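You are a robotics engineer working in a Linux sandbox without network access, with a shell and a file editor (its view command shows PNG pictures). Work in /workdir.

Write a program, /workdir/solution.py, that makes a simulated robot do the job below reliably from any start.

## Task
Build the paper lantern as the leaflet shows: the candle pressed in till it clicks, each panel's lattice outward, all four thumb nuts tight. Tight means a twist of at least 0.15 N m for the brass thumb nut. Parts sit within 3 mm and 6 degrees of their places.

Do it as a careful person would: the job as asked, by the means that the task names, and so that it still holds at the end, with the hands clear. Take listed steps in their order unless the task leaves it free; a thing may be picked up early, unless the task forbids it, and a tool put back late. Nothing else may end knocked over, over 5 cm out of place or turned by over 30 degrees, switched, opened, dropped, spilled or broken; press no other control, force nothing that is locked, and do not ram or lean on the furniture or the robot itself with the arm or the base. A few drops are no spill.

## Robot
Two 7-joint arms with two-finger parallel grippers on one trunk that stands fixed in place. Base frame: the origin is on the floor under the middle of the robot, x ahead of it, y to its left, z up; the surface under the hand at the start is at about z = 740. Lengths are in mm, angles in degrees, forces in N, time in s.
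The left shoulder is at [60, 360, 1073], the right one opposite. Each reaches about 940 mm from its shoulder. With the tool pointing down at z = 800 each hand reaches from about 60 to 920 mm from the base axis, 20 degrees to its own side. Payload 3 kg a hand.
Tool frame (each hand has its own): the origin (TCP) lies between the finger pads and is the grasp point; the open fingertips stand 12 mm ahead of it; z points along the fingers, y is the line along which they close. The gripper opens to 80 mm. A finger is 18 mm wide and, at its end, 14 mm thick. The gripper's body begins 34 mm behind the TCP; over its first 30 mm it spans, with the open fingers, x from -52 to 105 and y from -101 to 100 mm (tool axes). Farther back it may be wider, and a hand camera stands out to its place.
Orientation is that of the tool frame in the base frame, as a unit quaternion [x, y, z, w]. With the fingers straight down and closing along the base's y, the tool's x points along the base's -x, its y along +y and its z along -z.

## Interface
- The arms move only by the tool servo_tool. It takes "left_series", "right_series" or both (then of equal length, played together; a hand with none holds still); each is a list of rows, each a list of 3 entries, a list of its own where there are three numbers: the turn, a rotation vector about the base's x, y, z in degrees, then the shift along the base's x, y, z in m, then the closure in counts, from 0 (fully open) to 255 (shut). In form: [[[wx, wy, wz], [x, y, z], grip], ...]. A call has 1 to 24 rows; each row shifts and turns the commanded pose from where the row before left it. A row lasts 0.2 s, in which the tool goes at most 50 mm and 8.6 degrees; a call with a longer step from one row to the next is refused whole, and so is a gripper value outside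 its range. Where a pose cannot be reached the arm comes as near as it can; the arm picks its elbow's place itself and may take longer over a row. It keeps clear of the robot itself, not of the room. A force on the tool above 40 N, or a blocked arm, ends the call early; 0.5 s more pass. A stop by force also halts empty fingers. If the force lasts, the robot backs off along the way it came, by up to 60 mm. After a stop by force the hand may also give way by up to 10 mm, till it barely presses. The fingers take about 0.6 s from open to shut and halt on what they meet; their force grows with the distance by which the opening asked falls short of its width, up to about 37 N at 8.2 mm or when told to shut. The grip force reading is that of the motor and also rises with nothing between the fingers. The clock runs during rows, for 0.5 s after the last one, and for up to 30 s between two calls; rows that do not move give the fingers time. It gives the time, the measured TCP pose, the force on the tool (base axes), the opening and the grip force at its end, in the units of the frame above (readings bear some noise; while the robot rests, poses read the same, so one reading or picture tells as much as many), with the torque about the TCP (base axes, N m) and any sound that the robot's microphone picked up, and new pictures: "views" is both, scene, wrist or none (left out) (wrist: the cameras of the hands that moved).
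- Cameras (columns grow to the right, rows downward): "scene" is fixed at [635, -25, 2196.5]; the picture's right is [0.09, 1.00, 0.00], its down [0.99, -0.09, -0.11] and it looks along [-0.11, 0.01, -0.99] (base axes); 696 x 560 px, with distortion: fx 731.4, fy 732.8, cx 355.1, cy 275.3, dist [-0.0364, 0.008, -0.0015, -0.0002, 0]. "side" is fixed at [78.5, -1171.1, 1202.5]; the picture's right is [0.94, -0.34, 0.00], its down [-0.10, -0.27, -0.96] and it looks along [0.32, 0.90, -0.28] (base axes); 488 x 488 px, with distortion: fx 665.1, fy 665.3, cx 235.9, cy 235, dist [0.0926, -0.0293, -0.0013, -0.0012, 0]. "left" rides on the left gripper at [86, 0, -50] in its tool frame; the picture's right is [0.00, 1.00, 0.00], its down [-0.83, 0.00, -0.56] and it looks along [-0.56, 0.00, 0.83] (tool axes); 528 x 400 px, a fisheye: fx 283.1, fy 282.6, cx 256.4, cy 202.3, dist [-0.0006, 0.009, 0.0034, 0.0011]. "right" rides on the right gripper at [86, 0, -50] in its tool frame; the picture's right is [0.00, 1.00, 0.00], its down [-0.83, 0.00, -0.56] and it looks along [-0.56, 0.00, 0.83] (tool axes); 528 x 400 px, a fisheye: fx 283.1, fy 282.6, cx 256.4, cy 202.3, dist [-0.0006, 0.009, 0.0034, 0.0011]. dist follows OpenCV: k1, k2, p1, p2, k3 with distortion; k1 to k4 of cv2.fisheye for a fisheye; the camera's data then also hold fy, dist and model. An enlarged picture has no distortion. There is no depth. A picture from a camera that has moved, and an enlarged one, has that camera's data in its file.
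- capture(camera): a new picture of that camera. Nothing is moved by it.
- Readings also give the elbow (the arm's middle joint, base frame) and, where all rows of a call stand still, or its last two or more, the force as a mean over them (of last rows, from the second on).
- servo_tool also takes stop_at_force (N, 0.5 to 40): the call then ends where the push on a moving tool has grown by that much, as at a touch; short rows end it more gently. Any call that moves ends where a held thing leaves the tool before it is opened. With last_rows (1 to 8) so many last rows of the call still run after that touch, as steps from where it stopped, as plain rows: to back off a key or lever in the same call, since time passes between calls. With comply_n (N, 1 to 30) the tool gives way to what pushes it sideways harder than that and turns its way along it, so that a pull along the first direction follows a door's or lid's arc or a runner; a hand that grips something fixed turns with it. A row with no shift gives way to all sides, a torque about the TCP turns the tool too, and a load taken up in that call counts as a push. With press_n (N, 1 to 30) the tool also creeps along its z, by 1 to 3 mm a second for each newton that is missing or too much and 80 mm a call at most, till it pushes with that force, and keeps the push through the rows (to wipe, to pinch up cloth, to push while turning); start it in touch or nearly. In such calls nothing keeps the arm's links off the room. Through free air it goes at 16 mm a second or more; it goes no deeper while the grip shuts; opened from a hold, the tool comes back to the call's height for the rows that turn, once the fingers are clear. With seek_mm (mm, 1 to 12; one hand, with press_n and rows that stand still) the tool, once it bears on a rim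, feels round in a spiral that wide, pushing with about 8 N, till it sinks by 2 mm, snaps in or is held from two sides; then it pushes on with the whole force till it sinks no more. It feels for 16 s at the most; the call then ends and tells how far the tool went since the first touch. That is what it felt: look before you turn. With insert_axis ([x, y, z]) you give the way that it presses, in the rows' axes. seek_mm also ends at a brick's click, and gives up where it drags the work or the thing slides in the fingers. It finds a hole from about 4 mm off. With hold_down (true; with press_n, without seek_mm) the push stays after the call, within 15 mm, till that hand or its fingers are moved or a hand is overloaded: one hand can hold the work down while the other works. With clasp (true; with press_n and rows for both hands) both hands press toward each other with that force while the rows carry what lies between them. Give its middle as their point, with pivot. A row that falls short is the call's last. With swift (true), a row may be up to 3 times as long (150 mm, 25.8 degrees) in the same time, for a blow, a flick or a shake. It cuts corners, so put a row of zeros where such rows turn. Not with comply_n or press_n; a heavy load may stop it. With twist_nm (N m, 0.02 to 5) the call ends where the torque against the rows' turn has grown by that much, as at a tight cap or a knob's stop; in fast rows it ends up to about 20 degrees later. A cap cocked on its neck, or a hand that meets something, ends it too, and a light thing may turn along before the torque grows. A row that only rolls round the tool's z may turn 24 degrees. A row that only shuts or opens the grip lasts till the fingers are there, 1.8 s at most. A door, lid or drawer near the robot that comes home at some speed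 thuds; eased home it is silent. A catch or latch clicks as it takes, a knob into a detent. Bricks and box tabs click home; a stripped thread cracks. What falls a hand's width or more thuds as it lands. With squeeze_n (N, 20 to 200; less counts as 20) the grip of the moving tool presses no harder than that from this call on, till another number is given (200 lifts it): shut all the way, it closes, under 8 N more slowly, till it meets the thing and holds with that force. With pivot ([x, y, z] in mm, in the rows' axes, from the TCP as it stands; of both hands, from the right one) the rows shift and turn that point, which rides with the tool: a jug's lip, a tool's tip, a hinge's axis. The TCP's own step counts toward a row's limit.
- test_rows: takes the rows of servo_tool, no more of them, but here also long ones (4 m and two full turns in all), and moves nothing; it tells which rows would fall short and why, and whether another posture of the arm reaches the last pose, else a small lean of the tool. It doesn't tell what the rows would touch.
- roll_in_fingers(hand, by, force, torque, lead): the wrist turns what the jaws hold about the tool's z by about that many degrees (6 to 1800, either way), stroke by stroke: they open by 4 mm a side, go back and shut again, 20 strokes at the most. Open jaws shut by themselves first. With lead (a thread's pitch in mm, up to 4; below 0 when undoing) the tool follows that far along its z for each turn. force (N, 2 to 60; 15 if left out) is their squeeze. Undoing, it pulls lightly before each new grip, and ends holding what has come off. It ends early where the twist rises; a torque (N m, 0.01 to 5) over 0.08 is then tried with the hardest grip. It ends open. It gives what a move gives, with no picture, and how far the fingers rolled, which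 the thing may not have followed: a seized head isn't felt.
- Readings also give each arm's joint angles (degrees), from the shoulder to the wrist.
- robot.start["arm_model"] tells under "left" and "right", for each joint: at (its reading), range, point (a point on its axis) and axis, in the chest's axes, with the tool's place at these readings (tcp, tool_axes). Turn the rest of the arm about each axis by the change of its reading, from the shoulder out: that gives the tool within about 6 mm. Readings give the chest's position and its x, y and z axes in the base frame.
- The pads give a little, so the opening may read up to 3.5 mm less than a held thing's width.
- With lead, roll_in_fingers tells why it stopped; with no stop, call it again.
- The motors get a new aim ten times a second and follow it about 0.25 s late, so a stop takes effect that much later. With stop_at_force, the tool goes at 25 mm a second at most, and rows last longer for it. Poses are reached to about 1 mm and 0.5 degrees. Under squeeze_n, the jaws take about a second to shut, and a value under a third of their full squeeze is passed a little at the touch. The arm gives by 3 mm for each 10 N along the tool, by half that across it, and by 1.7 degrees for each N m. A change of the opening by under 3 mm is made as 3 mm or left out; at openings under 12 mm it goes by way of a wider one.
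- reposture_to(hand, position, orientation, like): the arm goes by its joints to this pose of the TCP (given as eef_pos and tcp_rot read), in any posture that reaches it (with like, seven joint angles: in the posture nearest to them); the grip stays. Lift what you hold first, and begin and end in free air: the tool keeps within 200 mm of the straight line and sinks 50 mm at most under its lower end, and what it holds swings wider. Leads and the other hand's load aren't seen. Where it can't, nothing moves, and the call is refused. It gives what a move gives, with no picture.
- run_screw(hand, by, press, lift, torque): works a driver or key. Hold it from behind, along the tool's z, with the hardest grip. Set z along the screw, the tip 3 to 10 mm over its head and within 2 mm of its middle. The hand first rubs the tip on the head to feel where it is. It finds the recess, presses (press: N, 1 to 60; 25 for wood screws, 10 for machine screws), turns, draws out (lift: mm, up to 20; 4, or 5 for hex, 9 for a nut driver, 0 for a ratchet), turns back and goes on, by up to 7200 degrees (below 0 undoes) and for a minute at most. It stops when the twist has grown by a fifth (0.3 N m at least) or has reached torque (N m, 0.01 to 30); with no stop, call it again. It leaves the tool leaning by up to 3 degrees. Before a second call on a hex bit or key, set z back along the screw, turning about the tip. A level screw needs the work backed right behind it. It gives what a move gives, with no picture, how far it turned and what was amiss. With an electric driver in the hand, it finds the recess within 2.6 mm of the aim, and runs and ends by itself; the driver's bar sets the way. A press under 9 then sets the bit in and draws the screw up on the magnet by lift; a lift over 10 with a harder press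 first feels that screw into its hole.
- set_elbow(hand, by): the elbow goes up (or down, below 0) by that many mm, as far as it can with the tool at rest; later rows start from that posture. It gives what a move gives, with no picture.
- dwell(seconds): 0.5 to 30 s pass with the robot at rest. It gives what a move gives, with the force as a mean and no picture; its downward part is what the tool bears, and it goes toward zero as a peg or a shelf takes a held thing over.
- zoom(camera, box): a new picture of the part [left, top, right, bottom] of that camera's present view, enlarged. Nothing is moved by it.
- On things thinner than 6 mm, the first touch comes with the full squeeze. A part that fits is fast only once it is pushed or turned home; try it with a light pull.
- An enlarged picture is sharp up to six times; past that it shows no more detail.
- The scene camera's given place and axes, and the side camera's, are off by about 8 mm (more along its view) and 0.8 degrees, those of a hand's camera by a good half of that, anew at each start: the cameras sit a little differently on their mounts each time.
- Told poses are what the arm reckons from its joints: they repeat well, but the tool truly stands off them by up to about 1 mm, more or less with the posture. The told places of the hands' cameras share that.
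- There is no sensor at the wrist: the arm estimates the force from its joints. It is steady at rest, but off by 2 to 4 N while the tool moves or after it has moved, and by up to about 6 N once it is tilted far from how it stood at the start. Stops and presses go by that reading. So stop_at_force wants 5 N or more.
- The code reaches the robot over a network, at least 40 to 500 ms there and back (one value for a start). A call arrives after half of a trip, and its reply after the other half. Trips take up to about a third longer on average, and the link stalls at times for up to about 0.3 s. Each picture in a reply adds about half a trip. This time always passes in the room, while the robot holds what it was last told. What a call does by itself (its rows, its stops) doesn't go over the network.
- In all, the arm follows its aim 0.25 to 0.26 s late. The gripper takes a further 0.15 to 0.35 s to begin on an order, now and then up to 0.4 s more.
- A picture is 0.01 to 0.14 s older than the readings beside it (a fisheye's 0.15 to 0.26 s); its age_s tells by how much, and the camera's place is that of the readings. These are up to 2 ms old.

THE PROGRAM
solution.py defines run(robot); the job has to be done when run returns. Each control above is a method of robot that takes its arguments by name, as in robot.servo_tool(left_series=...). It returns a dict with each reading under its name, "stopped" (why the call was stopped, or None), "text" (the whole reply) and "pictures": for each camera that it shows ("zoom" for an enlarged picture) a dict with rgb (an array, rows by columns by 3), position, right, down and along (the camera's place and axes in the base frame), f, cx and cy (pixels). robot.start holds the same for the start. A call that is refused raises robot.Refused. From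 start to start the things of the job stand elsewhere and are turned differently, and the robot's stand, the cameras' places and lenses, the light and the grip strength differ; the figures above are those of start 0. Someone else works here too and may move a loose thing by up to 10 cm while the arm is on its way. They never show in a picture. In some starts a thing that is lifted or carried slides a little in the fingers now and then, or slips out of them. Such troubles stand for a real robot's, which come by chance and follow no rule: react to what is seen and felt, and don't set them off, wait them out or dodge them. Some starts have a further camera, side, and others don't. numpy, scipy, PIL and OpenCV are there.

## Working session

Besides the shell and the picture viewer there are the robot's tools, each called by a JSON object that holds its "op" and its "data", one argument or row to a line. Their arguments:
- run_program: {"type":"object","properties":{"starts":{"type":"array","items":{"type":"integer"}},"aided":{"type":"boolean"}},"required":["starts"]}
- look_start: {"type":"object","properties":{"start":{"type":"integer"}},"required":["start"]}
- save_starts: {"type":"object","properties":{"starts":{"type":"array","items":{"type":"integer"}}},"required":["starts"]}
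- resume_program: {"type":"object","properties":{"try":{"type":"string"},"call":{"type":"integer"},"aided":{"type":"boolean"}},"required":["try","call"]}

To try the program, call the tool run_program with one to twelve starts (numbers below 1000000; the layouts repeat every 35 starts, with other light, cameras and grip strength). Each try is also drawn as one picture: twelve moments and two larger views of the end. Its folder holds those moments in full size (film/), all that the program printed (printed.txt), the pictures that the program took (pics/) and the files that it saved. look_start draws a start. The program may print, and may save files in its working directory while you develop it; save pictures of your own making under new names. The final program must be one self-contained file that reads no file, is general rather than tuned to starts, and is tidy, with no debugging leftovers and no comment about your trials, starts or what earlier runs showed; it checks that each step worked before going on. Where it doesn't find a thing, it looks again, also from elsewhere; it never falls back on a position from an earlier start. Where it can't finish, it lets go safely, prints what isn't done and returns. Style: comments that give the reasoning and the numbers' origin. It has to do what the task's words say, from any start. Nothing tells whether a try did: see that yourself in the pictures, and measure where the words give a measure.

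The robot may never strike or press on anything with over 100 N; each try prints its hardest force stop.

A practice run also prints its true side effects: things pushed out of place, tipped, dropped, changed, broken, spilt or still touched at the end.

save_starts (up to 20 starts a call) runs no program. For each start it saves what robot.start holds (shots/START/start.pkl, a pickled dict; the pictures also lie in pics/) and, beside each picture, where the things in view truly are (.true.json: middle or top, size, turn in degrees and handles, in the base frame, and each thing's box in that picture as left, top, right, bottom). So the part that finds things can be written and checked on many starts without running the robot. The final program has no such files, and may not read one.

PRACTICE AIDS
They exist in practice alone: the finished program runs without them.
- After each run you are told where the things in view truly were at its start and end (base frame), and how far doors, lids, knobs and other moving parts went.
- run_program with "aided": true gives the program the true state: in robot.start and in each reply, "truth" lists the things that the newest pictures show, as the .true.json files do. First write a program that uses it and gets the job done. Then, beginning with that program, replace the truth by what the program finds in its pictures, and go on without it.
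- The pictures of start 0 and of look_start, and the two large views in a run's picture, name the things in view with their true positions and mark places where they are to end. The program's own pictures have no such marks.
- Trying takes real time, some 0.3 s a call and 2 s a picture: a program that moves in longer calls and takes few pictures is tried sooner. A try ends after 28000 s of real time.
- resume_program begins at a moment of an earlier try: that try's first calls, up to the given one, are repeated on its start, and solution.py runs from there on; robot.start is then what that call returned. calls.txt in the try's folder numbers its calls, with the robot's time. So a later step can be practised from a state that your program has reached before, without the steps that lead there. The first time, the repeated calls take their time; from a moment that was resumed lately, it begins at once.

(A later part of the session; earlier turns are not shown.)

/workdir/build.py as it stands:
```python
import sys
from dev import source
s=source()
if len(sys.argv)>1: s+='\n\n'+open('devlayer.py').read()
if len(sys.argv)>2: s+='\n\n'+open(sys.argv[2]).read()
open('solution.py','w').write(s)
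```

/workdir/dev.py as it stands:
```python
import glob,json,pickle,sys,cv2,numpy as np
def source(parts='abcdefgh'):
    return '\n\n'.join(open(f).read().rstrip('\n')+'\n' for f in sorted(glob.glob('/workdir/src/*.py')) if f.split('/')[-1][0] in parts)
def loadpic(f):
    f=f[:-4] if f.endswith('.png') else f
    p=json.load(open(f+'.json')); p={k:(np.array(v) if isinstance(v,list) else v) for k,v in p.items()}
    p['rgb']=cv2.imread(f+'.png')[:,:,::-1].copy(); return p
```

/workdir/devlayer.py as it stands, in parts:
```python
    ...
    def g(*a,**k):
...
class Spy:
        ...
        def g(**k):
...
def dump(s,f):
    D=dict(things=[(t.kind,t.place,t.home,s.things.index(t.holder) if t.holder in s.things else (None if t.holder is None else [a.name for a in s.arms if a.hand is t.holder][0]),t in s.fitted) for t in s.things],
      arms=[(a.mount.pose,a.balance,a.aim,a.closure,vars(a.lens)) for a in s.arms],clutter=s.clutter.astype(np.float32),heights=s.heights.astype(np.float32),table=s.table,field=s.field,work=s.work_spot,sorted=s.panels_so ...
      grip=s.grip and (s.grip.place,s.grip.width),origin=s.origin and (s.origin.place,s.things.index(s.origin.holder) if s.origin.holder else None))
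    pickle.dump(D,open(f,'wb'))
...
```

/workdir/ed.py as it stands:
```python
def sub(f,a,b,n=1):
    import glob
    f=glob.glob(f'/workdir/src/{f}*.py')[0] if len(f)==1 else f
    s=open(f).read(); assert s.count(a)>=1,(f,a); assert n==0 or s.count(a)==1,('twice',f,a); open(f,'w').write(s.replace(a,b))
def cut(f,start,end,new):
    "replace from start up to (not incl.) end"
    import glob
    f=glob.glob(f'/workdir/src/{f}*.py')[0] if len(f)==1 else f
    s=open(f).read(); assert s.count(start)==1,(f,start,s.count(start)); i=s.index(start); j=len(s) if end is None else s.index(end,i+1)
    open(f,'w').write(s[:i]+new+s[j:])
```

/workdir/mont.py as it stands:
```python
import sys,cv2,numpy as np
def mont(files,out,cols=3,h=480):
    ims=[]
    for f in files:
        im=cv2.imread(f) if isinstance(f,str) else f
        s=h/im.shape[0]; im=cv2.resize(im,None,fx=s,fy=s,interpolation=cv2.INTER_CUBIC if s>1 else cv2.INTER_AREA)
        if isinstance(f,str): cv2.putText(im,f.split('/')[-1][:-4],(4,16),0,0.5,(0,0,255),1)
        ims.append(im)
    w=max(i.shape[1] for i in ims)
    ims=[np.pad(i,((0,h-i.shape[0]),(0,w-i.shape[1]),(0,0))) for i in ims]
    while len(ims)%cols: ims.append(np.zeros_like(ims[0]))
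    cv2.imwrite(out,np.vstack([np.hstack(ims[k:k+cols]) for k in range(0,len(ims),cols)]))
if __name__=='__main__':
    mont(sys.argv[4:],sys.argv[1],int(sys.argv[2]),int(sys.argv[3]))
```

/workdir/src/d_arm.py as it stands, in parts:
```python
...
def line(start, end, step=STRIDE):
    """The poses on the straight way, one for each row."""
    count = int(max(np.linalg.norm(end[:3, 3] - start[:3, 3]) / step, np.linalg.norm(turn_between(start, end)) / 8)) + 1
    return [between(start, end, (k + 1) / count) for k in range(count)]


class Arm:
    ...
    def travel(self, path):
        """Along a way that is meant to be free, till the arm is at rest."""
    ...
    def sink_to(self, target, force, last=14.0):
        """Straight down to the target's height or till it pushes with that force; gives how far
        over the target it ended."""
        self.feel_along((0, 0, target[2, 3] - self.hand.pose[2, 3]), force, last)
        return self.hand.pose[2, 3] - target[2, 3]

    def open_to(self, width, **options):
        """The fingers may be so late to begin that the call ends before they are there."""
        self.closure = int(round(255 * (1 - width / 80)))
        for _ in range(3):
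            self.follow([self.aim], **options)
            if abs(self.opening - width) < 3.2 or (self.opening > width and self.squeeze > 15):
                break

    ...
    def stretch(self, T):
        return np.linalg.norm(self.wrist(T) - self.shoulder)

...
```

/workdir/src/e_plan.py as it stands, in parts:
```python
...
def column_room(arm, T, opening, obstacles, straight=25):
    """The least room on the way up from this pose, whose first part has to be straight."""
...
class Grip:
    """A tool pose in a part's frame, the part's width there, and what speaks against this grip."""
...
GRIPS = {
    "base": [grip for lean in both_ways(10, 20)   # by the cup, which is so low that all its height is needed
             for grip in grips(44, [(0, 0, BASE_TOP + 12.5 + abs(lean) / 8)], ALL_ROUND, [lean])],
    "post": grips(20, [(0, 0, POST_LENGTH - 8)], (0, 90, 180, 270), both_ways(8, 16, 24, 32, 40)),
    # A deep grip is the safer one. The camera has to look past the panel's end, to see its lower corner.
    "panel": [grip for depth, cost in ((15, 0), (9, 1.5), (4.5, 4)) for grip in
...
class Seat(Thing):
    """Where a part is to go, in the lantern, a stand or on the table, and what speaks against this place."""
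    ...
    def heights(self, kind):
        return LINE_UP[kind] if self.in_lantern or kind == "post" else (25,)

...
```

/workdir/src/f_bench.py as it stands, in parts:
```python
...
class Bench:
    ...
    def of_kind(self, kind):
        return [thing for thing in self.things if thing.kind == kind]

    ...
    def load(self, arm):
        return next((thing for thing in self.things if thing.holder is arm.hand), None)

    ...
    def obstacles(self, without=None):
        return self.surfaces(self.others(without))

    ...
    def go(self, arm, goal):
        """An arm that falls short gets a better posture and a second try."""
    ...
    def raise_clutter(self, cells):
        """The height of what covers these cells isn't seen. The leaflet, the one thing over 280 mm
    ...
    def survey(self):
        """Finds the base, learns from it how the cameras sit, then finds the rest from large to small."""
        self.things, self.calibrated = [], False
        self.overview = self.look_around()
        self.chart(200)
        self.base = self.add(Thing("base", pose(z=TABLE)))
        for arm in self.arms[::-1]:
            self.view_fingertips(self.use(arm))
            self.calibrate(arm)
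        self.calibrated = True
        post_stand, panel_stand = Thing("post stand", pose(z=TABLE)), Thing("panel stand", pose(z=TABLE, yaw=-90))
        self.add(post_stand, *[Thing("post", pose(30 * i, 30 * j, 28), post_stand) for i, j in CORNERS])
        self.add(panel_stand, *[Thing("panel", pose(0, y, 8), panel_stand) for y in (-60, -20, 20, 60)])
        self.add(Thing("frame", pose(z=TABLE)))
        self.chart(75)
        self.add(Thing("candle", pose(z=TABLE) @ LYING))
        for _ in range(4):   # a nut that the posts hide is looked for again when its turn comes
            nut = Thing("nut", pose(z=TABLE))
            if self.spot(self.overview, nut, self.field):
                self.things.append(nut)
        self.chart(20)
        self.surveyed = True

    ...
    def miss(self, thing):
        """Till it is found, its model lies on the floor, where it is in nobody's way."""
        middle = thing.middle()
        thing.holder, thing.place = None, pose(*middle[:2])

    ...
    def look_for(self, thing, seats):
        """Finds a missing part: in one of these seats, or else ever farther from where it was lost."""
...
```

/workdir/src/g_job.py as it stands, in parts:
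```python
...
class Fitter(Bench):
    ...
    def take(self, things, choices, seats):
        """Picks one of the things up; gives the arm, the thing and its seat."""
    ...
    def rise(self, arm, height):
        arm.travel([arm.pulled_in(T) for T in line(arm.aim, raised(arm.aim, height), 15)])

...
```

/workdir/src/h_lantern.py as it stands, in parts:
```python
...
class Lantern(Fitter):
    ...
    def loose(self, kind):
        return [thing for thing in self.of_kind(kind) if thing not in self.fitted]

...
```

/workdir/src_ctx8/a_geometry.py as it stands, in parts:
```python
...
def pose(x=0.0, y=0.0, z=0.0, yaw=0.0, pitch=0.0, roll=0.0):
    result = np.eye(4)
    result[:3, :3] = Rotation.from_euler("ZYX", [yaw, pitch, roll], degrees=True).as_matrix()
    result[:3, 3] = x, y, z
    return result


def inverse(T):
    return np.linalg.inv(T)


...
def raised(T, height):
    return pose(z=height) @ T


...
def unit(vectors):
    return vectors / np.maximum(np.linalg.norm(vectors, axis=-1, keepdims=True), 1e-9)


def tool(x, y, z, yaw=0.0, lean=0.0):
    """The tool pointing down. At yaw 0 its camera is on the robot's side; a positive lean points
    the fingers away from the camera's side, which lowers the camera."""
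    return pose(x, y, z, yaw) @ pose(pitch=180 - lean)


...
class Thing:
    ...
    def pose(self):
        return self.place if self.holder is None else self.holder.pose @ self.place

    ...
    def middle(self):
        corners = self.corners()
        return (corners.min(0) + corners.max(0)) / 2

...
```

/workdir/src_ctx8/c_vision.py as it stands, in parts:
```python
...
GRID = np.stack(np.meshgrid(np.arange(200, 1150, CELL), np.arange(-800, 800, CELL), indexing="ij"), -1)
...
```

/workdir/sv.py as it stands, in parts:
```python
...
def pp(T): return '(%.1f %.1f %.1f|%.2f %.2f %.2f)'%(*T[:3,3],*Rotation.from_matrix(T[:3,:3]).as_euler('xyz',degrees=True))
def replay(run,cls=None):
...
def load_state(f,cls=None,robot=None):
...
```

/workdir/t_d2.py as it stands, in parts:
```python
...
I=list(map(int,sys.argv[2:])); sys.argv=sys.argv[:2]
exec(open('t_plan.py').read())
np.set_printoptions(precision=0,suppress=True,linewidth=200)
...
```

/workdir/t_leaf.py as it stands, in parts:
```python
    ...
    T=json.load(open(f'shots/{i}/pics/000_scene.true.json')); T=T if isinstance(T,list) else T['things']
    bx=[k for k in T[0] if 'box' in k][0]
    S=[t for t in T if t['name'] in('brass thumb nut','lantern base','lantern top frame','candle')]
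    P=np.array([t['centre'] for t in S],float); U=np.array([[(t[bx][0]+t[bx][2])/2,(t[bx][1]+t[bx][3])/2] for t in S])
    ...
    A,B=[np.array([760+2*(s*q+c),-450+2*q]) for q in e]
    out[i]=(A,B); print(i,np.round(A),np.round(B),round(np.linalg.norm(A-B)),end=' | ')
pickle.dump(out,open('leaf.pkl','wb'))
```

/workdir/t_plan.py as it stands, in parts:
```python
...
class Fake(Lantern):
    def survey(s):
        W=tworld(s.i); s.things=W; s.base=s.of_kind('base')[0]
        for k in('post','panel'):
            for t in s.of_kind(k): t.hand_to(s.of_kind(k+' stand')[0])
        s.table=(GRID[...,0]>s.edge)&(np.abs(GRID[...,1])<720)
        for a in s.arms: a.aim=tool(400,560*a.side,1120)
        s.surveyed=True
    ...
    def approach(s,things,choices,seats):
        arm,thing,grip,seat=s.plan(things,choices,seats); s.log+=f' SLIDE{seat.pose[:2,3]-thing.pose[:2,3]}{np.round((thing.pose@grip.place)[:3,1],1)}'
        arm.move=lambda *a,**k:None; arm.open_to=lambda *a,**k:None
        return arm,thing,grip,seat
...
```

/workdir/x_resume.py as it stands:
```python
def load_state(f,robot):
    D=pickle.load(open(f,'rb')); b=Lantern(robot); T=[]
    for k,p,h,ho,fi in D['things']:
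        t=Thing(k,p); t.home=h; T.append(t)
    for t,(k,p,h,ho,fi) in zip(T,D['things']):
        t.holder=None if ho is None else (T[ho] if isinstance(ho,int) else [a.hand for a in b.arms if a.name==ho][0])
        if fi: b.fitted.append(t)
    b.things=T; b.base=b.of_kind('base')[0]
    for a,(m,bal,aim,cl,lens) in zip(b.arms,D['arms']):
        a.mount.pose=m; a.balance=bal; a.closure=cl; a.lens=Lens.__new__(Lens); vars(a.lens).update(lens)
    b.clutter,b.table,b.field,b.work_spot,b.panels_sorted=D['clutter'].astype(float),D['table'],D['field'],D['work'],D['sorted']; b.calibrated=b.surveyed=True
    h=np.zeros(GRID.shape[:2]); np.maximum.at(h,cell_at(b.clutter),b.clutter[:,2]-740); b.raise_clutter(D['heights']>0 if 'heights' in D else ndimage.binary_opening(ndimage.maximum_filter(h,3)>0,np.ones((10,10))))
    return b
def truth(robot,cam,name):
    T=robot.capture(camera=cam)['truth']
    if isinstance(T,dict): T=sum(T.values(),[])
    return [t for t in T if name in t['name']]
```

```bash
cd /workdir; sed -i "s/bx=\[k for k in T\[0\] if 'box' in k\]\[0\]/bx='box'/; s/S=\[t for t in T if t\['name'\]/S=[t for t in T if 'box' in t and t['name']/" t_leaf.py; sed -i "s/    out\[i\]=(A,B);/    v=im[...,::-1].astype(np.uint8).copy(); cv2.line(v,(int(e[0]),int(s*e[0]+c)),(int(e[1]),int(s*e[1]+c)),(0,0,255),2); v=cv2.resize(v[::-1,::-1],None,fx=.55,fy=.55); cv2.putText(v,str(i),(2,85),0,.5,(0,255,255),2); ims.append(v)\n    out[i]=(A,B);/; s/^out={}/out={}; ims=[]/" t_leaf.py; echo "cv2.imwrite('m.png',np.vstack([np.hstack(ims[i:i+7]) for i in range(0,35,7)]))" >> t_leaf.py; python3 t_leaf.py
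```

```text
0 [ 849. -158.] [835. 262.] 420 | 1 [ 882. -172.] [871. 242.] 414 | 2 [804. -16.] [883. 392.] 415 | 3 [ 822. -184.] [854. 238.] 423 | 4 [ 933. -294.] [904. 124.] 419 | 5 [ 926. -248.] [905. 172.] 421 | 6 [ 831. -136.] [864. 276.] 413 | 7 [901.   8.] [934. 322.] 316 | 8 [907. -60.] [914. 358.] 418 | 9 [839. -74.] [852. 342.] 416 | 10 [ 852. -250.] [886. 170.] 421 | 11 [819. -46.] [816. 288.] 334 | 12 [ 906. -196.] [833. 214.] 416 | 13 [ 887. -274.] [888. 146.] 420 | 14 [ 926. -208.] [909. 208.] 416 | 15 [ 881. -344.] [840.  80.] 426 | 16 [933. -60.] [916. 354.] 414 | 17 [ 889. -178.] [832. 234.] 416 | 18 [939. -62.] [835. 340.] 415 | 19 [ 927. -100.] [921. 322.] 422 | 20 [ 976. -232.] [923. 192.] 427 | 21 [ 889. -198.] [896. 222.] 420 | 22 [850. -80.] [844. 342.] 422 | 23 [ 922. -196.] [925. 222.] 418 | 24 [ 869. -258.] [860.  64.] 322 | 25 [ 936. -256.] [964. 162.] 419 | 26 [ 871. -262.] [859. 160.] 422 | 27 [ 916. -166.] [893. 250.] 417 | 28 [ 985. -198.] [975. 228.] 426 | 29 [ 840. -102.] [882. 310.] 414 | 30 [832. -72.] [830. 354.] 426 | 31 [ 928. -116.] [905. 300.] 417 | 32 [ 919. -242.] [917. 174.] 416 | 33 [ 850. -216.] [878. 198.] 415 | 34 [973.  28.] [986. 442.] 414 | 
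```

View /workdir/m.png

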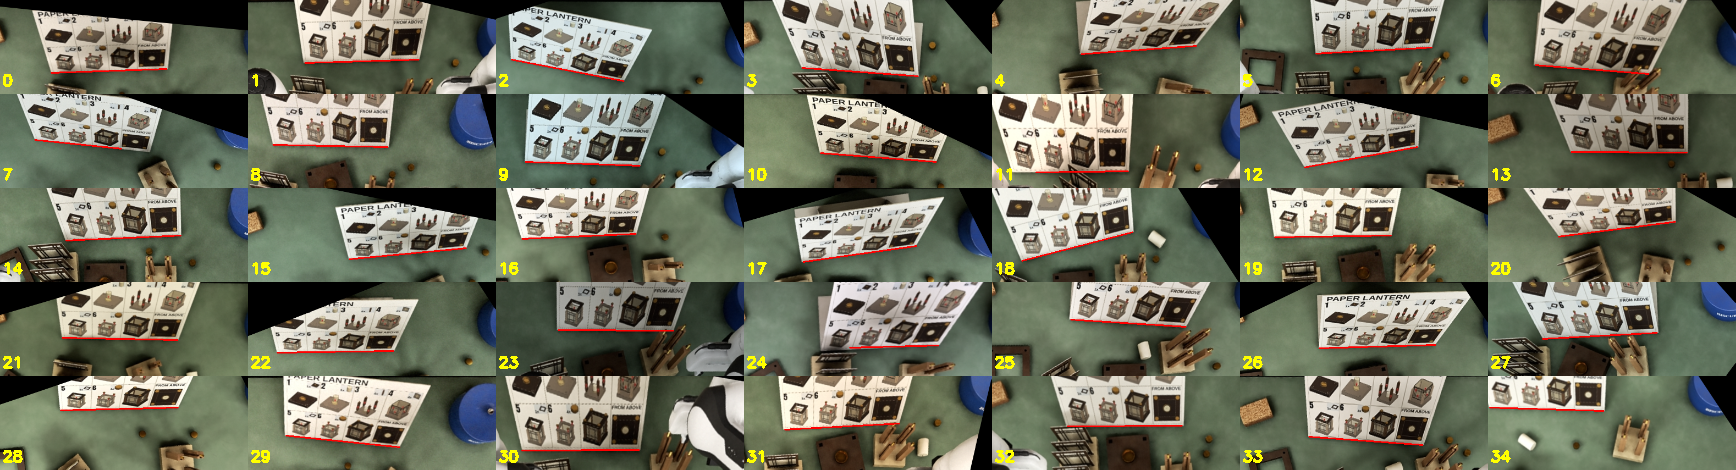

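```bash
cd /workdir; python3 - <<'E'
from ed import *
sub('t_plan.py',"        for a in s.arms: a.aim","""        A,B=pickle.load(open('leaf.pkl','rb'))[s.i]; d=unit(B-A)
        if s.i==7: A=B-420*d
        u,v=(GRID-A)@d,(GRID-A)@(d[::-1]*[1,-1]); cells=(u>-5-.05*v)&(u<425+.05*v)&(v>-5)&(v<330)
        s.raise_clutter(cells); s.table&=~cells
        for a in s.arms: a.aim""")
sub('t_plan.py',"arm.move=lambda","arm.move=lambda")
E
(python3 t_plan.py 300 3 9 33 14 13 15 31 25 0 1 2 4 5 6 7 8 10 11 > /tmp/p1.txt 2>&1 &); (python3 t_plan.py 300 12 16 17 18 19 20 21 22 23 24 26 27 28 29 30 32 34 > /tmp/p2.txt 2>&1 &); sleep 420; cat /tmp/p1.txt /tmp/p2.txt | cut -c1-260
```

```text
3  l:base*[445,50,top828] l:n* candle/45 p p p p P panel P^(r1.0) P l:frame n n n FAIL 32s
9  l:base*[475,45,top828] candle* candle/45 l:p p l:p p P P P^(r1.0) P l:frame n n l:n n*/30 n 33s
33  base*[465,-120,top828] candle* candle/40 p p p p P P P^(r1.0) panel l:frame n n n*/10 n n*/10 n 37s
14  l:base*[505,100,top828] candle*/15ends candle/45 p p p p P P P^(r1.0) P l:frame n n n*/10 n n*/20 n 45s
13  base*[445,-150,top828] candle/45 p p p p P P panel^(r1.0) P l:frame n n n*/10 n n*/10 n 40s
15  base*[430,-90,top828] candle* candle/45 p p p p P panel panel^(r1.0) P l:frame n n n(r1.0) n*/10 n 25s
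31  l:base*[455,135,top828] l:n* candle*ends candle/40 p p/8 p/16 p/24 P P P^(r1.0) P l:frame n n n*/10 n n*/30 n 42s
25  SLIDE[  4.18113853 -39.78087581][-1.  -0.1  0. ] SLIDE[  4.18113853 -39.78087581][-0.1  1.   0. ] l:base*[450,85,top828] candle*/15 candle/45 p p p/8 p/8 P panel P^(r1.0) P l:frame l:n n n n 34s
0  l:base*[480,-10,top828] candle/45 p p p p P P P^(r1.0) P l:frame n n n n*/10 n 40s
1  l:base*[460,55,top828] candle/45 l:p p p p P P P^(r1.0) P l:frame n n n n*/10 n 33s
2  l:base*[440,-10,top828] candle/45 l:p p p p P panel P^(r1.0) P l:frame n n n(r1.2) n*/10 n 37s
12  base*[450,-95,top828] candle*/15ends candle/45 p p p p panel panel panel^(r1.0) P l:frame n n n*/10 n n*/10 n 44s
16  SLIDE[-39.78087581  -4.18113853][-0.1  1.   0. ] SLIDE[-39.78087581  -4.18113853][-1.  -0.1  0. ] l:base*/10[450,10,top894] l:candle* l:candle/45 p p p p P P P^(r1.0) P l:frame n n*/10 n l:n*/20 l:n n*/42 n 42s
17  base*[420,-185,top990] n*/10 candle/45 p l:p p l:p P P P^(r1.0) P l:frame n n n l:n 52s
18  l:base*[430,155,top828] l:n* candle*/30 candle/40 l:p p p p/8 P P P^(r1.0) P l:frame n n l:n(r0.0) n*/10 n 41s
19  base*/10[445,-85,top829] candle/45 p p p p P P P^(r1.0) P l:frame n l:n n n*/10 n 29s
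20  base*[510,-95,top828] candle/45 p p p p/8 P P/24 P^(r1.0) P l:frame n n n n*/20 n 27s
21  l:base*[470,60,top828] candle* candle/45 p p p p P P P^(r1.0) P l:frame n n n n 35s
22  l:base*[425,-20,top828] candle* candle/45 p p p l:p P panel panel^(r1.0) P l:frame n n n n 35s
23  l:base*[435,155,top828] candle/45 p p p/8 p/8 P P(r2.2) P^(r1.0) P l:frame n n n n 38s
24  base*[485,25,top828] l:candle/45 p p p p P panel P^(r1.0) P l:frame n n n n 29s
```

```bash
cd /workdir; cat > t_n.py <<'E'
from sv import *
b=replay('035_start38',Lantern); b.survey()
n=max(b.of_kind('nut'),key=lambda n:n.pose[0,3])
b.things=[t for t in b.things if t.kind in('post stand','panel stand') or t is n]
A,B=pickle.load(open('leaf.pkl','rb'))[3]; d=unit(B-A); e=d[::-1]*[1,-1]
print(A, [GRID[np.flatnonzero(b.heights[r,:170]>0)[::1].max() if 0 else r, np.flatnonzero(b.heights[r,100:200]>0).min()+100] for r in range(126,150,3) if b.heights[r,100:200].any()])
true=np.array([[*(A+u*d+v*e),740+1.73*min(v,297-v)] for u in range(0,420,4) for v in np.arange(0,297,2.)])
ob=b.obstacles(n); rest=ob[len(b.clutter):]; a=b.arms[0]; a.longest=716.5
G=[Grip(pose(yaw=yaw) @ tool(-7 * np.sign(lean), 0, 17, 0, lean), 23, 0) for yaw in range(0,360,5) for lean in (26,30,-26,-30,-33, -36,-39, -42,-45)]
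for op in (37,29):
  r=[(round(column_room(a,n.pose@g.place,op,np.r_[true,rest]),1),round(column_room(a,n.pose@g.place,op,rest),1),pp(g.place),round(a.stretch(n.pose@g.place))) for g in G]
  print(sorted(r,reverse=True)[:6])
E
python3 t_n.py; cat /tmp/p1.txt /tmp/p2.txt | grep -c . ; grep -h -E 'FAIL|Error' /tmp/p1.txt /tmp/p2.txt | cut -c1-200
```

```text
[ 822.03 -184.  ] [array([ 830., -190.]), array([ 845., -190.]), array([ 860., -195.]), array([ 875., -195.]), array([ 890., -195.]), array([ 905., -195.]), array([ 920., -200.]), array([ 935., -200.])]
[(0.0, np.float64(65.7), '(-6.9 1.2 17.0|180.00 -26.00 -10.00)', 716), (0.0, np.float64(64.0), '(-7.0 0.6 17.0|180.00 -26.00 -5.00)', 714), (0.0, np.float64(62.7), '(-7.0 0.0 17.0|180.00 -26.00 -0.00)', 713), (0.0, np.float64(61.9), '(-7.0 -0.6 17.0|180.00 -26.00 5.00)', 712), (0.0, np.float64(61.8), '(-6.8 -1.8 17.0|180.00 -26.00 15.00)', 712), (0.0, np.float64(61.6), '(-6.9 -1.2 17.0|180.00 -26.00 10.00)', 712)]
[(0.0, np.float64(65.7), '(-6.9 1.2 17.0|180.00 -26.00 -10.00)', 716), (0.0, np.float64(64.0), '(-7.0 0.6 17.0|180.00 -26.00 -5.00)', 714), (0.0, np.float64(62.7), '(-7.0 0.0 17.0|180.00 -26.00 -0.00)', 713), (0.0, np.float64(61.9), '(-7.0 -0.6 17.0|180.00 -26.00 5.00)', 712), (0.0, np.float64(61.8), '(-6.8 -1.8 17.0|180.00 -26.00 15.00)', 712), (0.0, np.float64(61.6), '(-6.9 -1.2 17.0|180.00 -26.00 10.00)', 712)]
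23
3  l:base*[445,50,top828] l:n* candle/45 p p p p P panel P^(r1.0) P l:frame n n n FAIL 32s
```

```bash
cd /workdir; cat e13.py | head -30; python3 - <<'E'
from sv import *
b=load_state('runs/035_start28/step354.pkl')
for t in b.things: print(t.kind,pp(t.pose),end='; ')
E
sed -n '352,357p' runs/035_start28/calls.txt
```

```text
def run(robot):
    b=load_state('/workdir/runs/029_start9/step367.pkl',Spy(robot)); a=b.arms[0]; a.closure=255; ST['all']=1
    nut=min(b.loose('nut'),key=lambda t:distance(t.pose,pose(801,-212))); nut.holder=a.hand; nut.place=pose(-.3,0,.2)@inverse(tool(0,0,15))
    b.grip=GRIPS['nut'][0]
    seat=min([Seat(pose(60*i,60*j,NUT_SEAT,y),b.base) for i,j in CORNERS for y in (0,120,240)],key=lambda s:distance(s.pose,nut.pose)+abs(turn_between(s.pose,nut.pose)[2])/10)
    a.travel([raised(a.aim,3)])
    for k in range(2): print(b.line_up(a,nut,seat),pp(b.aimed(seat)),pp(nut.place))
    print(b.lower(a,nut,seat,(2,2)))
    print([t['centre'] for t in truth(robot,'right','nut')])
    a.travel(line(a.aim,raised(a.aim,6),3)); print([t['centre'] for t in truth(robot,'right','post')])
base (490.7 14.6 740.0|0.00 0.00 -38.63); post stand (788.9 -188.5 740.0|0.00 0.00 5.61); post (406.4 4.5 770.0|-0.12 0.22 -39.51); post (575.7 23.8 770.0|-0.12 -0.01 142.52); post (481.5 98.5 770.0|-0.20 -0.17 -128.60); post (500.2 -70.0 770.0|0.22 -0.04 51.95); panel stand (714.1 164.6 740.0|0.00 0.00 -52.23); panel (453.2 -32.3 770.0|0.31 0.00 -38.64); panel (537.6 -22.9 770.0|0.31 0.00 51.35); panel (730.0 177.0 748.0|1.75 0.00 -52.22); panel (443.8 52.0 770.0|-0.31 0.00 -128.95); frame (751.2 421.0 740.0|0.00 0.00 5.74); candle (490.8 14.1 772.5|-0.21 0.40 -38.63); nut (700.1 -333.3 740.0|0.00 0.00 7.17); nut (885.7 -68.8 740.0|0.00 0.00 -10.28); nut (883.1 -250.4 740.0|0.00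 0.00 -6.86); nut (522.4 -445.5 740.0|0.00 0.00 -4.39); 352 557.0 s servo_tool
353 557.0 s zoom
354 558.5 s servo_tool
355 558.8 s test_rows
356 559.5 s servo_tool
357 563.5 s servo_tool
```

```bash
cd /workdir; cat > e20.py <<'E'
def tr(robot,cam,name,n=None):
    L=truth(robot,cam,name); L=[t for t in L if n is None or np.linalg.norm(np.subtract(t['centre'][:2],n[:2]))<150]
    print('  truth',[{k:v for k,v in t.items() if k in('centre','yaw','tilt','size','foot_top_z')} for t in L]); return L
def run(robot):
    b=load_state('/workdir/runs/035_start28/step354.pkl',Spy(robot)); a=b.arms[1]
    p,=b.loose('panel')
    seat=Seat(pose(430,400,746,90)@pose(roll=35))
    arm,th,seat=b.take([p],GRIPS['panel'],lambda a,t:[Seat(pose(430,400,746,90))])
    goal=seat.pose@pose(roll=35)@inverse(th.place)
    b.go(a,raised(goal,20)); a.sink_to(raised(goal,-10),6); a.open_to(60)
    a.travel(line(a.aim,a.aim@pose(z=-50),10)); b.rise(a,150)
    b.miss(p); tr(robot,'left','panel',(500,400)); print(ST['calls'])
    print(b.look_for(p,[]),pp(p.pose),p.middle(),ST['calls'])
    dump(b,'flat.pkl')
E
cat x_resume.py e20.py > /tmp/x.py; python3 build.py dev /tmp/x.py
```

```text
(no output)
```

{"op": "resume_program", "data": {
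  "try": "035_start28",
  "call": 354,
  "aided": true
}}

```text
start 28: the program crashed; ended at 573 s after 10 calls; force stops 0; side effects: none; picture: runs/036_start28/film.png
truly, at the start (base frame, mm): lantern base middle [617.0, -43.0, 760.0], turned -14.0 degrees; lantern post middle [757.0, -161.0, 835.0], turned 6.0 degrees; paper panel middle [665.0, 127.0, 812.0], turned -52.0 degrees; lantern post middle [764.0, -220.0, 835.0], turned -84.0 degrees; paper panel middle [700.0, 155.0, 812.0], turned -52.0 degrees; lantern post middle [823.0, -214.0, 835.0], turned 96.0 degrees; paper panel middle [728.0, 177.0, 812.0], turned -52.0 degrees; lantern post middle [817.0, -155.0, 835.0], turned -174.0 degrees; paper panel middle [763.0, 204.0, 812.0], turned -52.0 degrees; lantern top frame middle [751.0, 424.0, 747.0], turned -174.0 degrees; candle middle [659.0, -254.0, 758.0], turned 143.0 degrees; brass thumb nut middle [885.0, -249.0, 748.0], turned -13.0 degrees; brass thumb nut middle [888.0, -67.0, 748.0], turned -129.0 degrees; brass thumb nut middle [523.0, -444.0, 748.0], turned -159.0 degrees; brass thumb nut middle [701.0, -332.0, 748.0], turned -165.0 degrees; post stand middle [790.0, -188.0, 754.0], turned -84.0 degrees
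truly, at the end (base frame, mm): lantern base middle [491.0, 15.0, 760.0], turned -38.0 degrees; lantern post middle [501.0, -70.0, 837.0], turned 52.0 degrees; paper panel middle [453.0, -32.0, 834.0], turned -39.0 degrees; lantern post middle [406.0, 5.0, 837.0], turned -38.0 degrees; paper panel middle [538.0, -23.0, 834.0], turned 52.0 degrees; lantern post middle [575.0, 25.0, 837.0], turned 142.0 degrees; paper panel middle [730.0, 178.0, 813.0], turned -52.0 degrees; lantern post middle [481.0, 99.0, 837.0], turned -128.0 degrees; paper panel middle [443.0, 52.0, 834.0], turned -129.0 degrees; lantern top frame middle [751.0, 424.0, 747.0], turned -174.0 degrees; candle middle [491.0, 15.0, 800.0], turned -150.0 degrees; brass thumb nut middle [885.0, -249.0, 748.0], turned -13.0 degrees; brass thumb nut middle [888.0, -67.0, 748.0], turned -129.0 degrees; brass thumb nut middle [523.0, -444.0, 748.0], turned -159.0 degrees; brass thumb nut middle [701.0, -332.0, 748.0], turned -165.0 degrees; panel stand middle [714.0, 166.0, 753.0], turned -52.0 degrees
Traceback (most recent call last):
  File "solution.py", line 2467, in run
    b.go(a,raised(goal,20)); a.sink_to(raised(goal,-10),6); a.open_to(60)
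    ~~~~^^^^^^^^^^^^^^^^^^^
  File "solution.py", line 1214, in go
    return self.go_by_rows(arm, goal)
           ~~~~~~~~~~~~~~~^^^^^^^^^^^
  File "solution.py", line 1230, in go_by_rows
    arm.travel(way)
    ~~~~~~~~~~^^^^^
  File "solution.py", line 795, in travel
    raise Setback(f"the {self.name} arm was stopped on its way: {stopped}")
<run_path>.Setback: the left arm was stopped on its way: stopped in row 4 (left hand): the held thing left the tool; the commanded pose is now the measured one
```

```bash
cd /workdir; grep -E '> fit_(panel|post|nut|frame)' runs/035_start22/log.txt | awk '{printf "%s:%s ",$4,$1}'; python3 - <<'E'
from sv import *
import glob
f=sorted(glob.glob('runs/035_start22/step*.pkl'),key=lambda f:int(f.split('step')[1][:-4]))
b=load_state(f[-6]); print(f[-6])
for t in b.things: print(t.kind,pp(t.pose),end='; ')
E
```

```text
fit_post:131 fit_post:164 fit_post:187 fit_post:214 fit_panel:236 fit_panel:270 fit_panel:299 fit_panel:325 fit_frame:354 fit_nut:377 fit_nut:454 fit_nut:463 fit_nut:528 fit_nut:581 runs/035_start22/step354.pkl
base (424.6 -20.9 740.0|0.00 0.00 -45.89); post stand (697.8 -155.0 740.0|0.00 0.00 11.32); post (339.2 -19.7 770.0|0.16 0.03 -46.56); post (509.1 -22.4 770.0|-0.20 0.08 133.91); post (425.7 63.6 770.0|0.08 0.09 -135.19); post (423.0 -105.5 770.0|-0.02 -0.24 44.39); panel stand (570.7 219.7 740.0|0.00 0.00 -75.51); panel (381.5 -62.6 770.0|0.37 0.00 -45.89); panel (467.6 20.9 770.0|-0.38 0.00 134.12); panel (466.3 -63.9 770.0|-0.28 0.00 44.01); panel (382.8 22.2 770.0|-0.08 0.00 -135.78); frame (582.1 438.2 740.0|0.00 0.00 4.67); candle (424.0 -21.1 772.5|0.61 -0.04 119.11); nut (807.6 -347.6 740.0|0.00 0.00 5.41); nut (690.9 -270.2 740.0|0.00 0.00 -8.52); nut (524.4 -264.4 740.0|0.00 0.00 -0.10); nut (469.5 -204.5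 740.0|0.00 0.00 0.40); 
```

```bash
cd /workdir; sed -i 's#035_start28/step354#035_start22/step299#; s/p,=b.loose(.panel.)/P=b.loose("panel")/; s/arm,th,seat=b.take(\[p\],GRIPS\[.panel.\],lambda a,t:\[Seat(pose(430,400,746,90))\])/arm,th,seat=b.take(P,GRIPS["panel"],lambda a,t:[Seat(pose(400,400,746,0))]); p=th/; s/(500,400)/(400,330)/' e20.py; cat x_resume.py e20.py > /tmp/x.py; python3 build.py dev /tmp/x.py
```

```text
(no output)
```

{"op": "resume_program", "data": {
  "try": "035_start22",
  "call": 299,
  "aided": true
}}

```text
start 22: the program ran to its end; ended at 724 s after 92 calls; force stops 0; side effects: none; picture: runs/037_start22/film.png
truly, at the start (base frame, mm): lantern base middle [526.0, 4.0, 760.0], turned 76.0 degrees; lantern post middle [663.0, -131.0, 835.0], turned 11.0 degrees; paper panel middle [511.0, 205.0, 812.0], turned -76.0 degrees; lantern post middle [675.0, -190.0, 835.0], turned -79.0 degrees; paper panel middle [554.0, 216.0, 812.0], turned -76.0 degrees; lantern post middle [734.0, -178.0, 835.0], turned 101.0 degrees; paper panel middle [589.0, 224.0, 812.0], turned -76.0 degrees; lantern post middle [722.0, -119.0, 835.0], turned -169.0 degrees; paper panel middle [632.0, 235.0, 812.0], turned -76.0 degrees; lantern top frame middle [583.0, 440.0, 747.0], turned 95.0 degrees; candle middle [668.0, -3.0, 758.0], turned -123.0 degrees; brass thumb nut middle [809.0, -347.0, 748.0], turned -95.0 degrees; brass thumb nut middle [471.0, -203.0, 748.0], turned -15.0 degrees; brass thumb nut middle [527.0, -263.0, 748.0], turned 15.0 degrees; brass thumb nut middle [693.0, -268.0, 748.0], turned -45.0 degrees; panel stand middle [571.0, 220.0, 753.0], turned -76.0 degrees
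truly, at the end (base frame, mm): lantern base middle [425.0, -20.0, 760.0], turned 44.0 degrees; lantern post middle [423.0, -105.0, 837.0], turned 44.0 degrees; paper panel middle [381.0, -62.0, 834.0], turned -46.0 degrees; lantern post middle [339.0, -19.0, 837.0], turned -46.0 degrees; paper panel middle [400.0, 344.0, 742.0], turned 1.0 degrees; lantern post middle [509.0, -22.0, 837.0], turned 134.0 degrees; paper panel middle [589.0, 224.0, 813.0], turned -76.0 degrees; lantern post middle [426.0, 64.0, 837.0], turned -135.0 degrees; paper panel middle [383.0, 22.0, 834.0], turned -136.0 degrees; lantern top frame middle [583.0, 440.0, 747.0], turned 95.0 degrees; candle middle [425.0, -20.0, 800.0], turned -71.0 degrees; brass thumb nut middle [809.0, -347.0, 748.0], turned -95.0 degrees; brass thumb nut middle [471.0, -203.0, 748.0], turned -15.0 degrees; brass thumb nut middle [527.0, -263.0, 748.0], turned 15.0 degrees; brass thumb nut middle [693.0, -268.0, 748.0], turned -45.0 degrees; leaflet middle [941.0, 129.0, 873.0], turned -89.0 degrees
  truth [{'centre': [400.0, 344.0, 742.0], 'size': [109.0, 4.0, 129.0], 'yaw': 1.0, 'tilt': 90, 'foot_top_z': [740.0, 744.0]}]
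14
False (400.1 334.2 0.0|0.0 0.0 0.0) [400.08 334.19  64.5 ] 91
```

```bash
cd /workdir; grep -v ' end ' runs/037_start22/log.txt | cut -c1-170 | tail -22; ls runs/037_start22/*.jpg
```

```text
  85    702     hunt   panel(805.2 180.6 742.2|39.8 0.0 90.0) (0.0 0.0 0.0|0.0 0.0 90.0)  False => -0.13
  85    702     fit 3 panel:0.06 | panel(0.9 -0.0 0.9|-0.0 -0.6 0.0) f85_28
  85    702     hunt   panel(808.6 57.5 742.2|-39.2 0.0 -90.0) (0.0 0.0 0.0|0.0 0.0 -90.0)  False => -0.19
  85    702     fit 3 panel:0.05 | panel(-5.1 -0.0 1.4|-0.0 2.2 -0.0) f85_29
  85    702     hunt   panel(816.7 167.5 943.2|39.8 27.7 102.2) (0.0 0.0 0.0|0.0 0.0 90.0)  True => 0.90
  85    702     fit 3 panel:0.12 | panel(-1.9 0.6 -0.2|-1.2 -0.7 -0.7) f85_30
  85    702     hunt   panel(854.7 167.0 874.6|-152.2 36.3 -45.3) (0.0 0.0 0.0|0.0 0.0 -90.0)  True => 0.81
  85    702     fit 3 panel:0.10 | panel(-0.7 1.0 1.1|-2.0 -0.6 -0.1) f85_31
  85    702   identify => False
  85    702   hunt   panel(810.9 32.4 987.2|156.7 -61.7 107.5) (0.0 0.0 0.0|0.0 0.0 90.0)  True => 1.69
  85    702   hunt   panel(847.7 144.6 952.3|168.4 -40.3 -100.4) (0.0 0.0 0.0|0.0 0.0 -90.0)  True => 1.73
  85    702   > identify  panel(847.7 144.6 952.3|168.4 -40.3 -100.4)
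  91    724     hunt   panel(810.8 123.5 742.2|38.6 0.0 90.0) (0.0 0.0 0.0|0.0 0.0 90.0)  False => -0.09
  91    724     fit 3 panel:0.06 | panel(3.5 0.0 -0.5|-0.0 -1.8 0.0) f91_32
  91    724     hunt   panel(814.2 38.6 742.2|-36.2 0.0 -90.0) (0.0 0.0 0.0|0.0 0.0 -90.0)  False => -0.12
  91    724     fit 3 panel:0.03 | panel(-3.0 0.0 1.2|-0.0 1.1 -0.0) f91_33
  91    724     hunt   panel(827.3 131.3 918.1|36.1 39.6 109.1) (0.0 0.0 0.0|0.0 0.0 90.0)  True => 1.06
  91    724     fit 3 panel:0.11 | panel(-0.8 -0.4 -2.3|0.6 -0.9 -1.4) f91_34
  91    724     hunt   panel(852.4 149.6 837.5|177.0 -40.1 -90.1) (0.0 0.0 0.0|0.0 0.0 -90.0)  True => 1.08
  91    724     fit 3 panel:0.10 | panel(-3.0 4.1 -1.7|-2.3 -0.7 1.4) f91_35
  91    724   identify => False
  91    724 look_for => False
runs/037_start22/f26_0.jpg
runs/037_start22/f26_1.jpg
runs/037_start22/f26_2.jpg
runs/037_start22/f26_3.jpg
runs/037_start22/f30_4.jpg
runs/037_start22/f30_5.jpg
runs/037_start22/f30_6.jpg
runs/037_start22/f30_7.jpg
runs/037_start22/f32_10.jpg
runs/037_start22/f32_11.jpg
runs/037_start22/f32_8.jpg
runs/037_start22/f32_9.jpg
runs/037_start22/f46_12.jpg
runs/037_start22/f46_13.jpg
runs/037_start22/f46_14.jpg
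runs/037_start22/f46_15.jpg
runs/037_start22/f52_16.jpg
runs/037_start22/f52_17.jpg
runs/037_start22/f52_18.jpg
runs/037_start22/f52_19.jpg
runs/037_start22/f58_20.jpg
runs/037_start22/f58_21.jpg
runs/037_start22/f58_22.jpg
runs/037_start22/f58_23.jpg
runs/037_start22/f79_24.jpg
runs/037_start22/f79_25.jpg
runs/037_start22/f79_26.jpg
runs/037_start22/f79_27.jpg
runs/037_start22/f85_28.jpg
runs/037_start22/f85_29.jpg
runs/037_start22/f85_30.jpg
runs/037_start22/f85_31.jpg
runs/037_start22/f91_32.jpg
runs/037_start22/f91_33.jpg
runs/037_start22/f91_34.jpg
runs/037_start22/f91_35.jpg
```

```bash
cd /workdir; sed -n '/> look_for/,+16p' runs/037_start22/log.txt | cut -c1-150 | head -18; L=$(ls runs/037_start22/pics/*.png | sort -t/ -k4 -n); echo $L | sed 's#runs/037_start22/pics/##g' | cut -c1-300; python3 mont.py m.png 4 330 runs/037_start22/f26_0.jpg runs/037_start22/f26_1.jpg $(echo "$L" | grep left | sed -n '3,4p')
```

```text
  14    524 > look_for  panel(400.1 334.2 0.0|0.0 0.0 0.0) 
  20    532   hunt   panel(335.8 359.6 742.6|91.5 -0.1 90.0) (0.0 0.0 0.0|0.0 0.0 90.0)  True => 1.61
  20    532   hunt   panel(465.3 356.9 742.8|91.4 0.0 -89.7) (0.0 0.0 0.0|0.0 0.0 -90.0)  True => 1.60
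  20    532   > identify  panel(335.8 359.6 742.6|91.5 -0.1 90.0)
  26    547     hunt   panel(460.2 365.0 742.2|-88.8 0.0 90.0) (0.0 0.0 0.0|0.0 0.0 90.0)  False => 1.49
  26    547     fit 3 panel:0.25 | panel(-0.5 0.1 7.0|-0.0 -0.2 0.0) f26_0
  26    547     hunt   panel(460.0 365.4 742.2|91.1 0.0 -90.0) (0.0 0.0 0.0|0.0 0.0 -90.0)  False => 1.47
  26    547     fit 3 panel:0.15 | panel(1.1 0.7 5.0|-0.0 0.1 -0.0) f26_1
  26    547     hunt   panel(333.2 361.0 749.1|90.4 0.7 88.0) (0.0 0.0 0.0|0.0 0.0 90.0)  True => 1.46
  26    547     fit 3 panel:0.00 | panel(1.1 -0.3 0.3|0.1 -0.5 -0.2) f26_2
  26    547     hunt   panel(465.4 364.4 743.6|90.6 -0.6 -89.7) (0.0 0.0 0.0|0.0 0.0 -90.0)  True => 1.45
  26    547     fit 3 panel:0.01 | panel(0.2 0.1 -0.0|-0.0 -0.1 0.0) f26_3
  26    547   identify => False
  26    547   hunt   panel(224.9 473.9 954.7|87.0 35.6 68.9) (0.0 0.0 0.0|0.0 0.0 90.0)  True => 0.97
  26    547   hunt   panel(271.4 481.4 982.4|-177.7 50.1 -83.6) (0.0 0.0 0.0|0.0 0.0 -90.0)  True => 1.00
  26    547   > identify  panel(271.4 481.4 982.4|-177.7 50.1 -83.6)
  30    561     hunt   panel(305.9 394.9 742.2|-115.7 0.0 90.0) (0.0 0.0 0.0|0.0 0.0 90.0)  False => -0.30
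344_zoom.png 355_left.png 357_left.png 359_left.png 362_left.png 364_zoom.png 366_zoom.png 368_zoom.png 370_zoom.png 373_zoom.png 375_zoom.png 377_left.png 379_left.png 381_left.png 383_left.png 385_zoom.png 388_zoom.png 390_zoom.png 392_zoom.png 394_zoom.png 396_zoom.png 399_zoom.png 401_zoom.png 4
```

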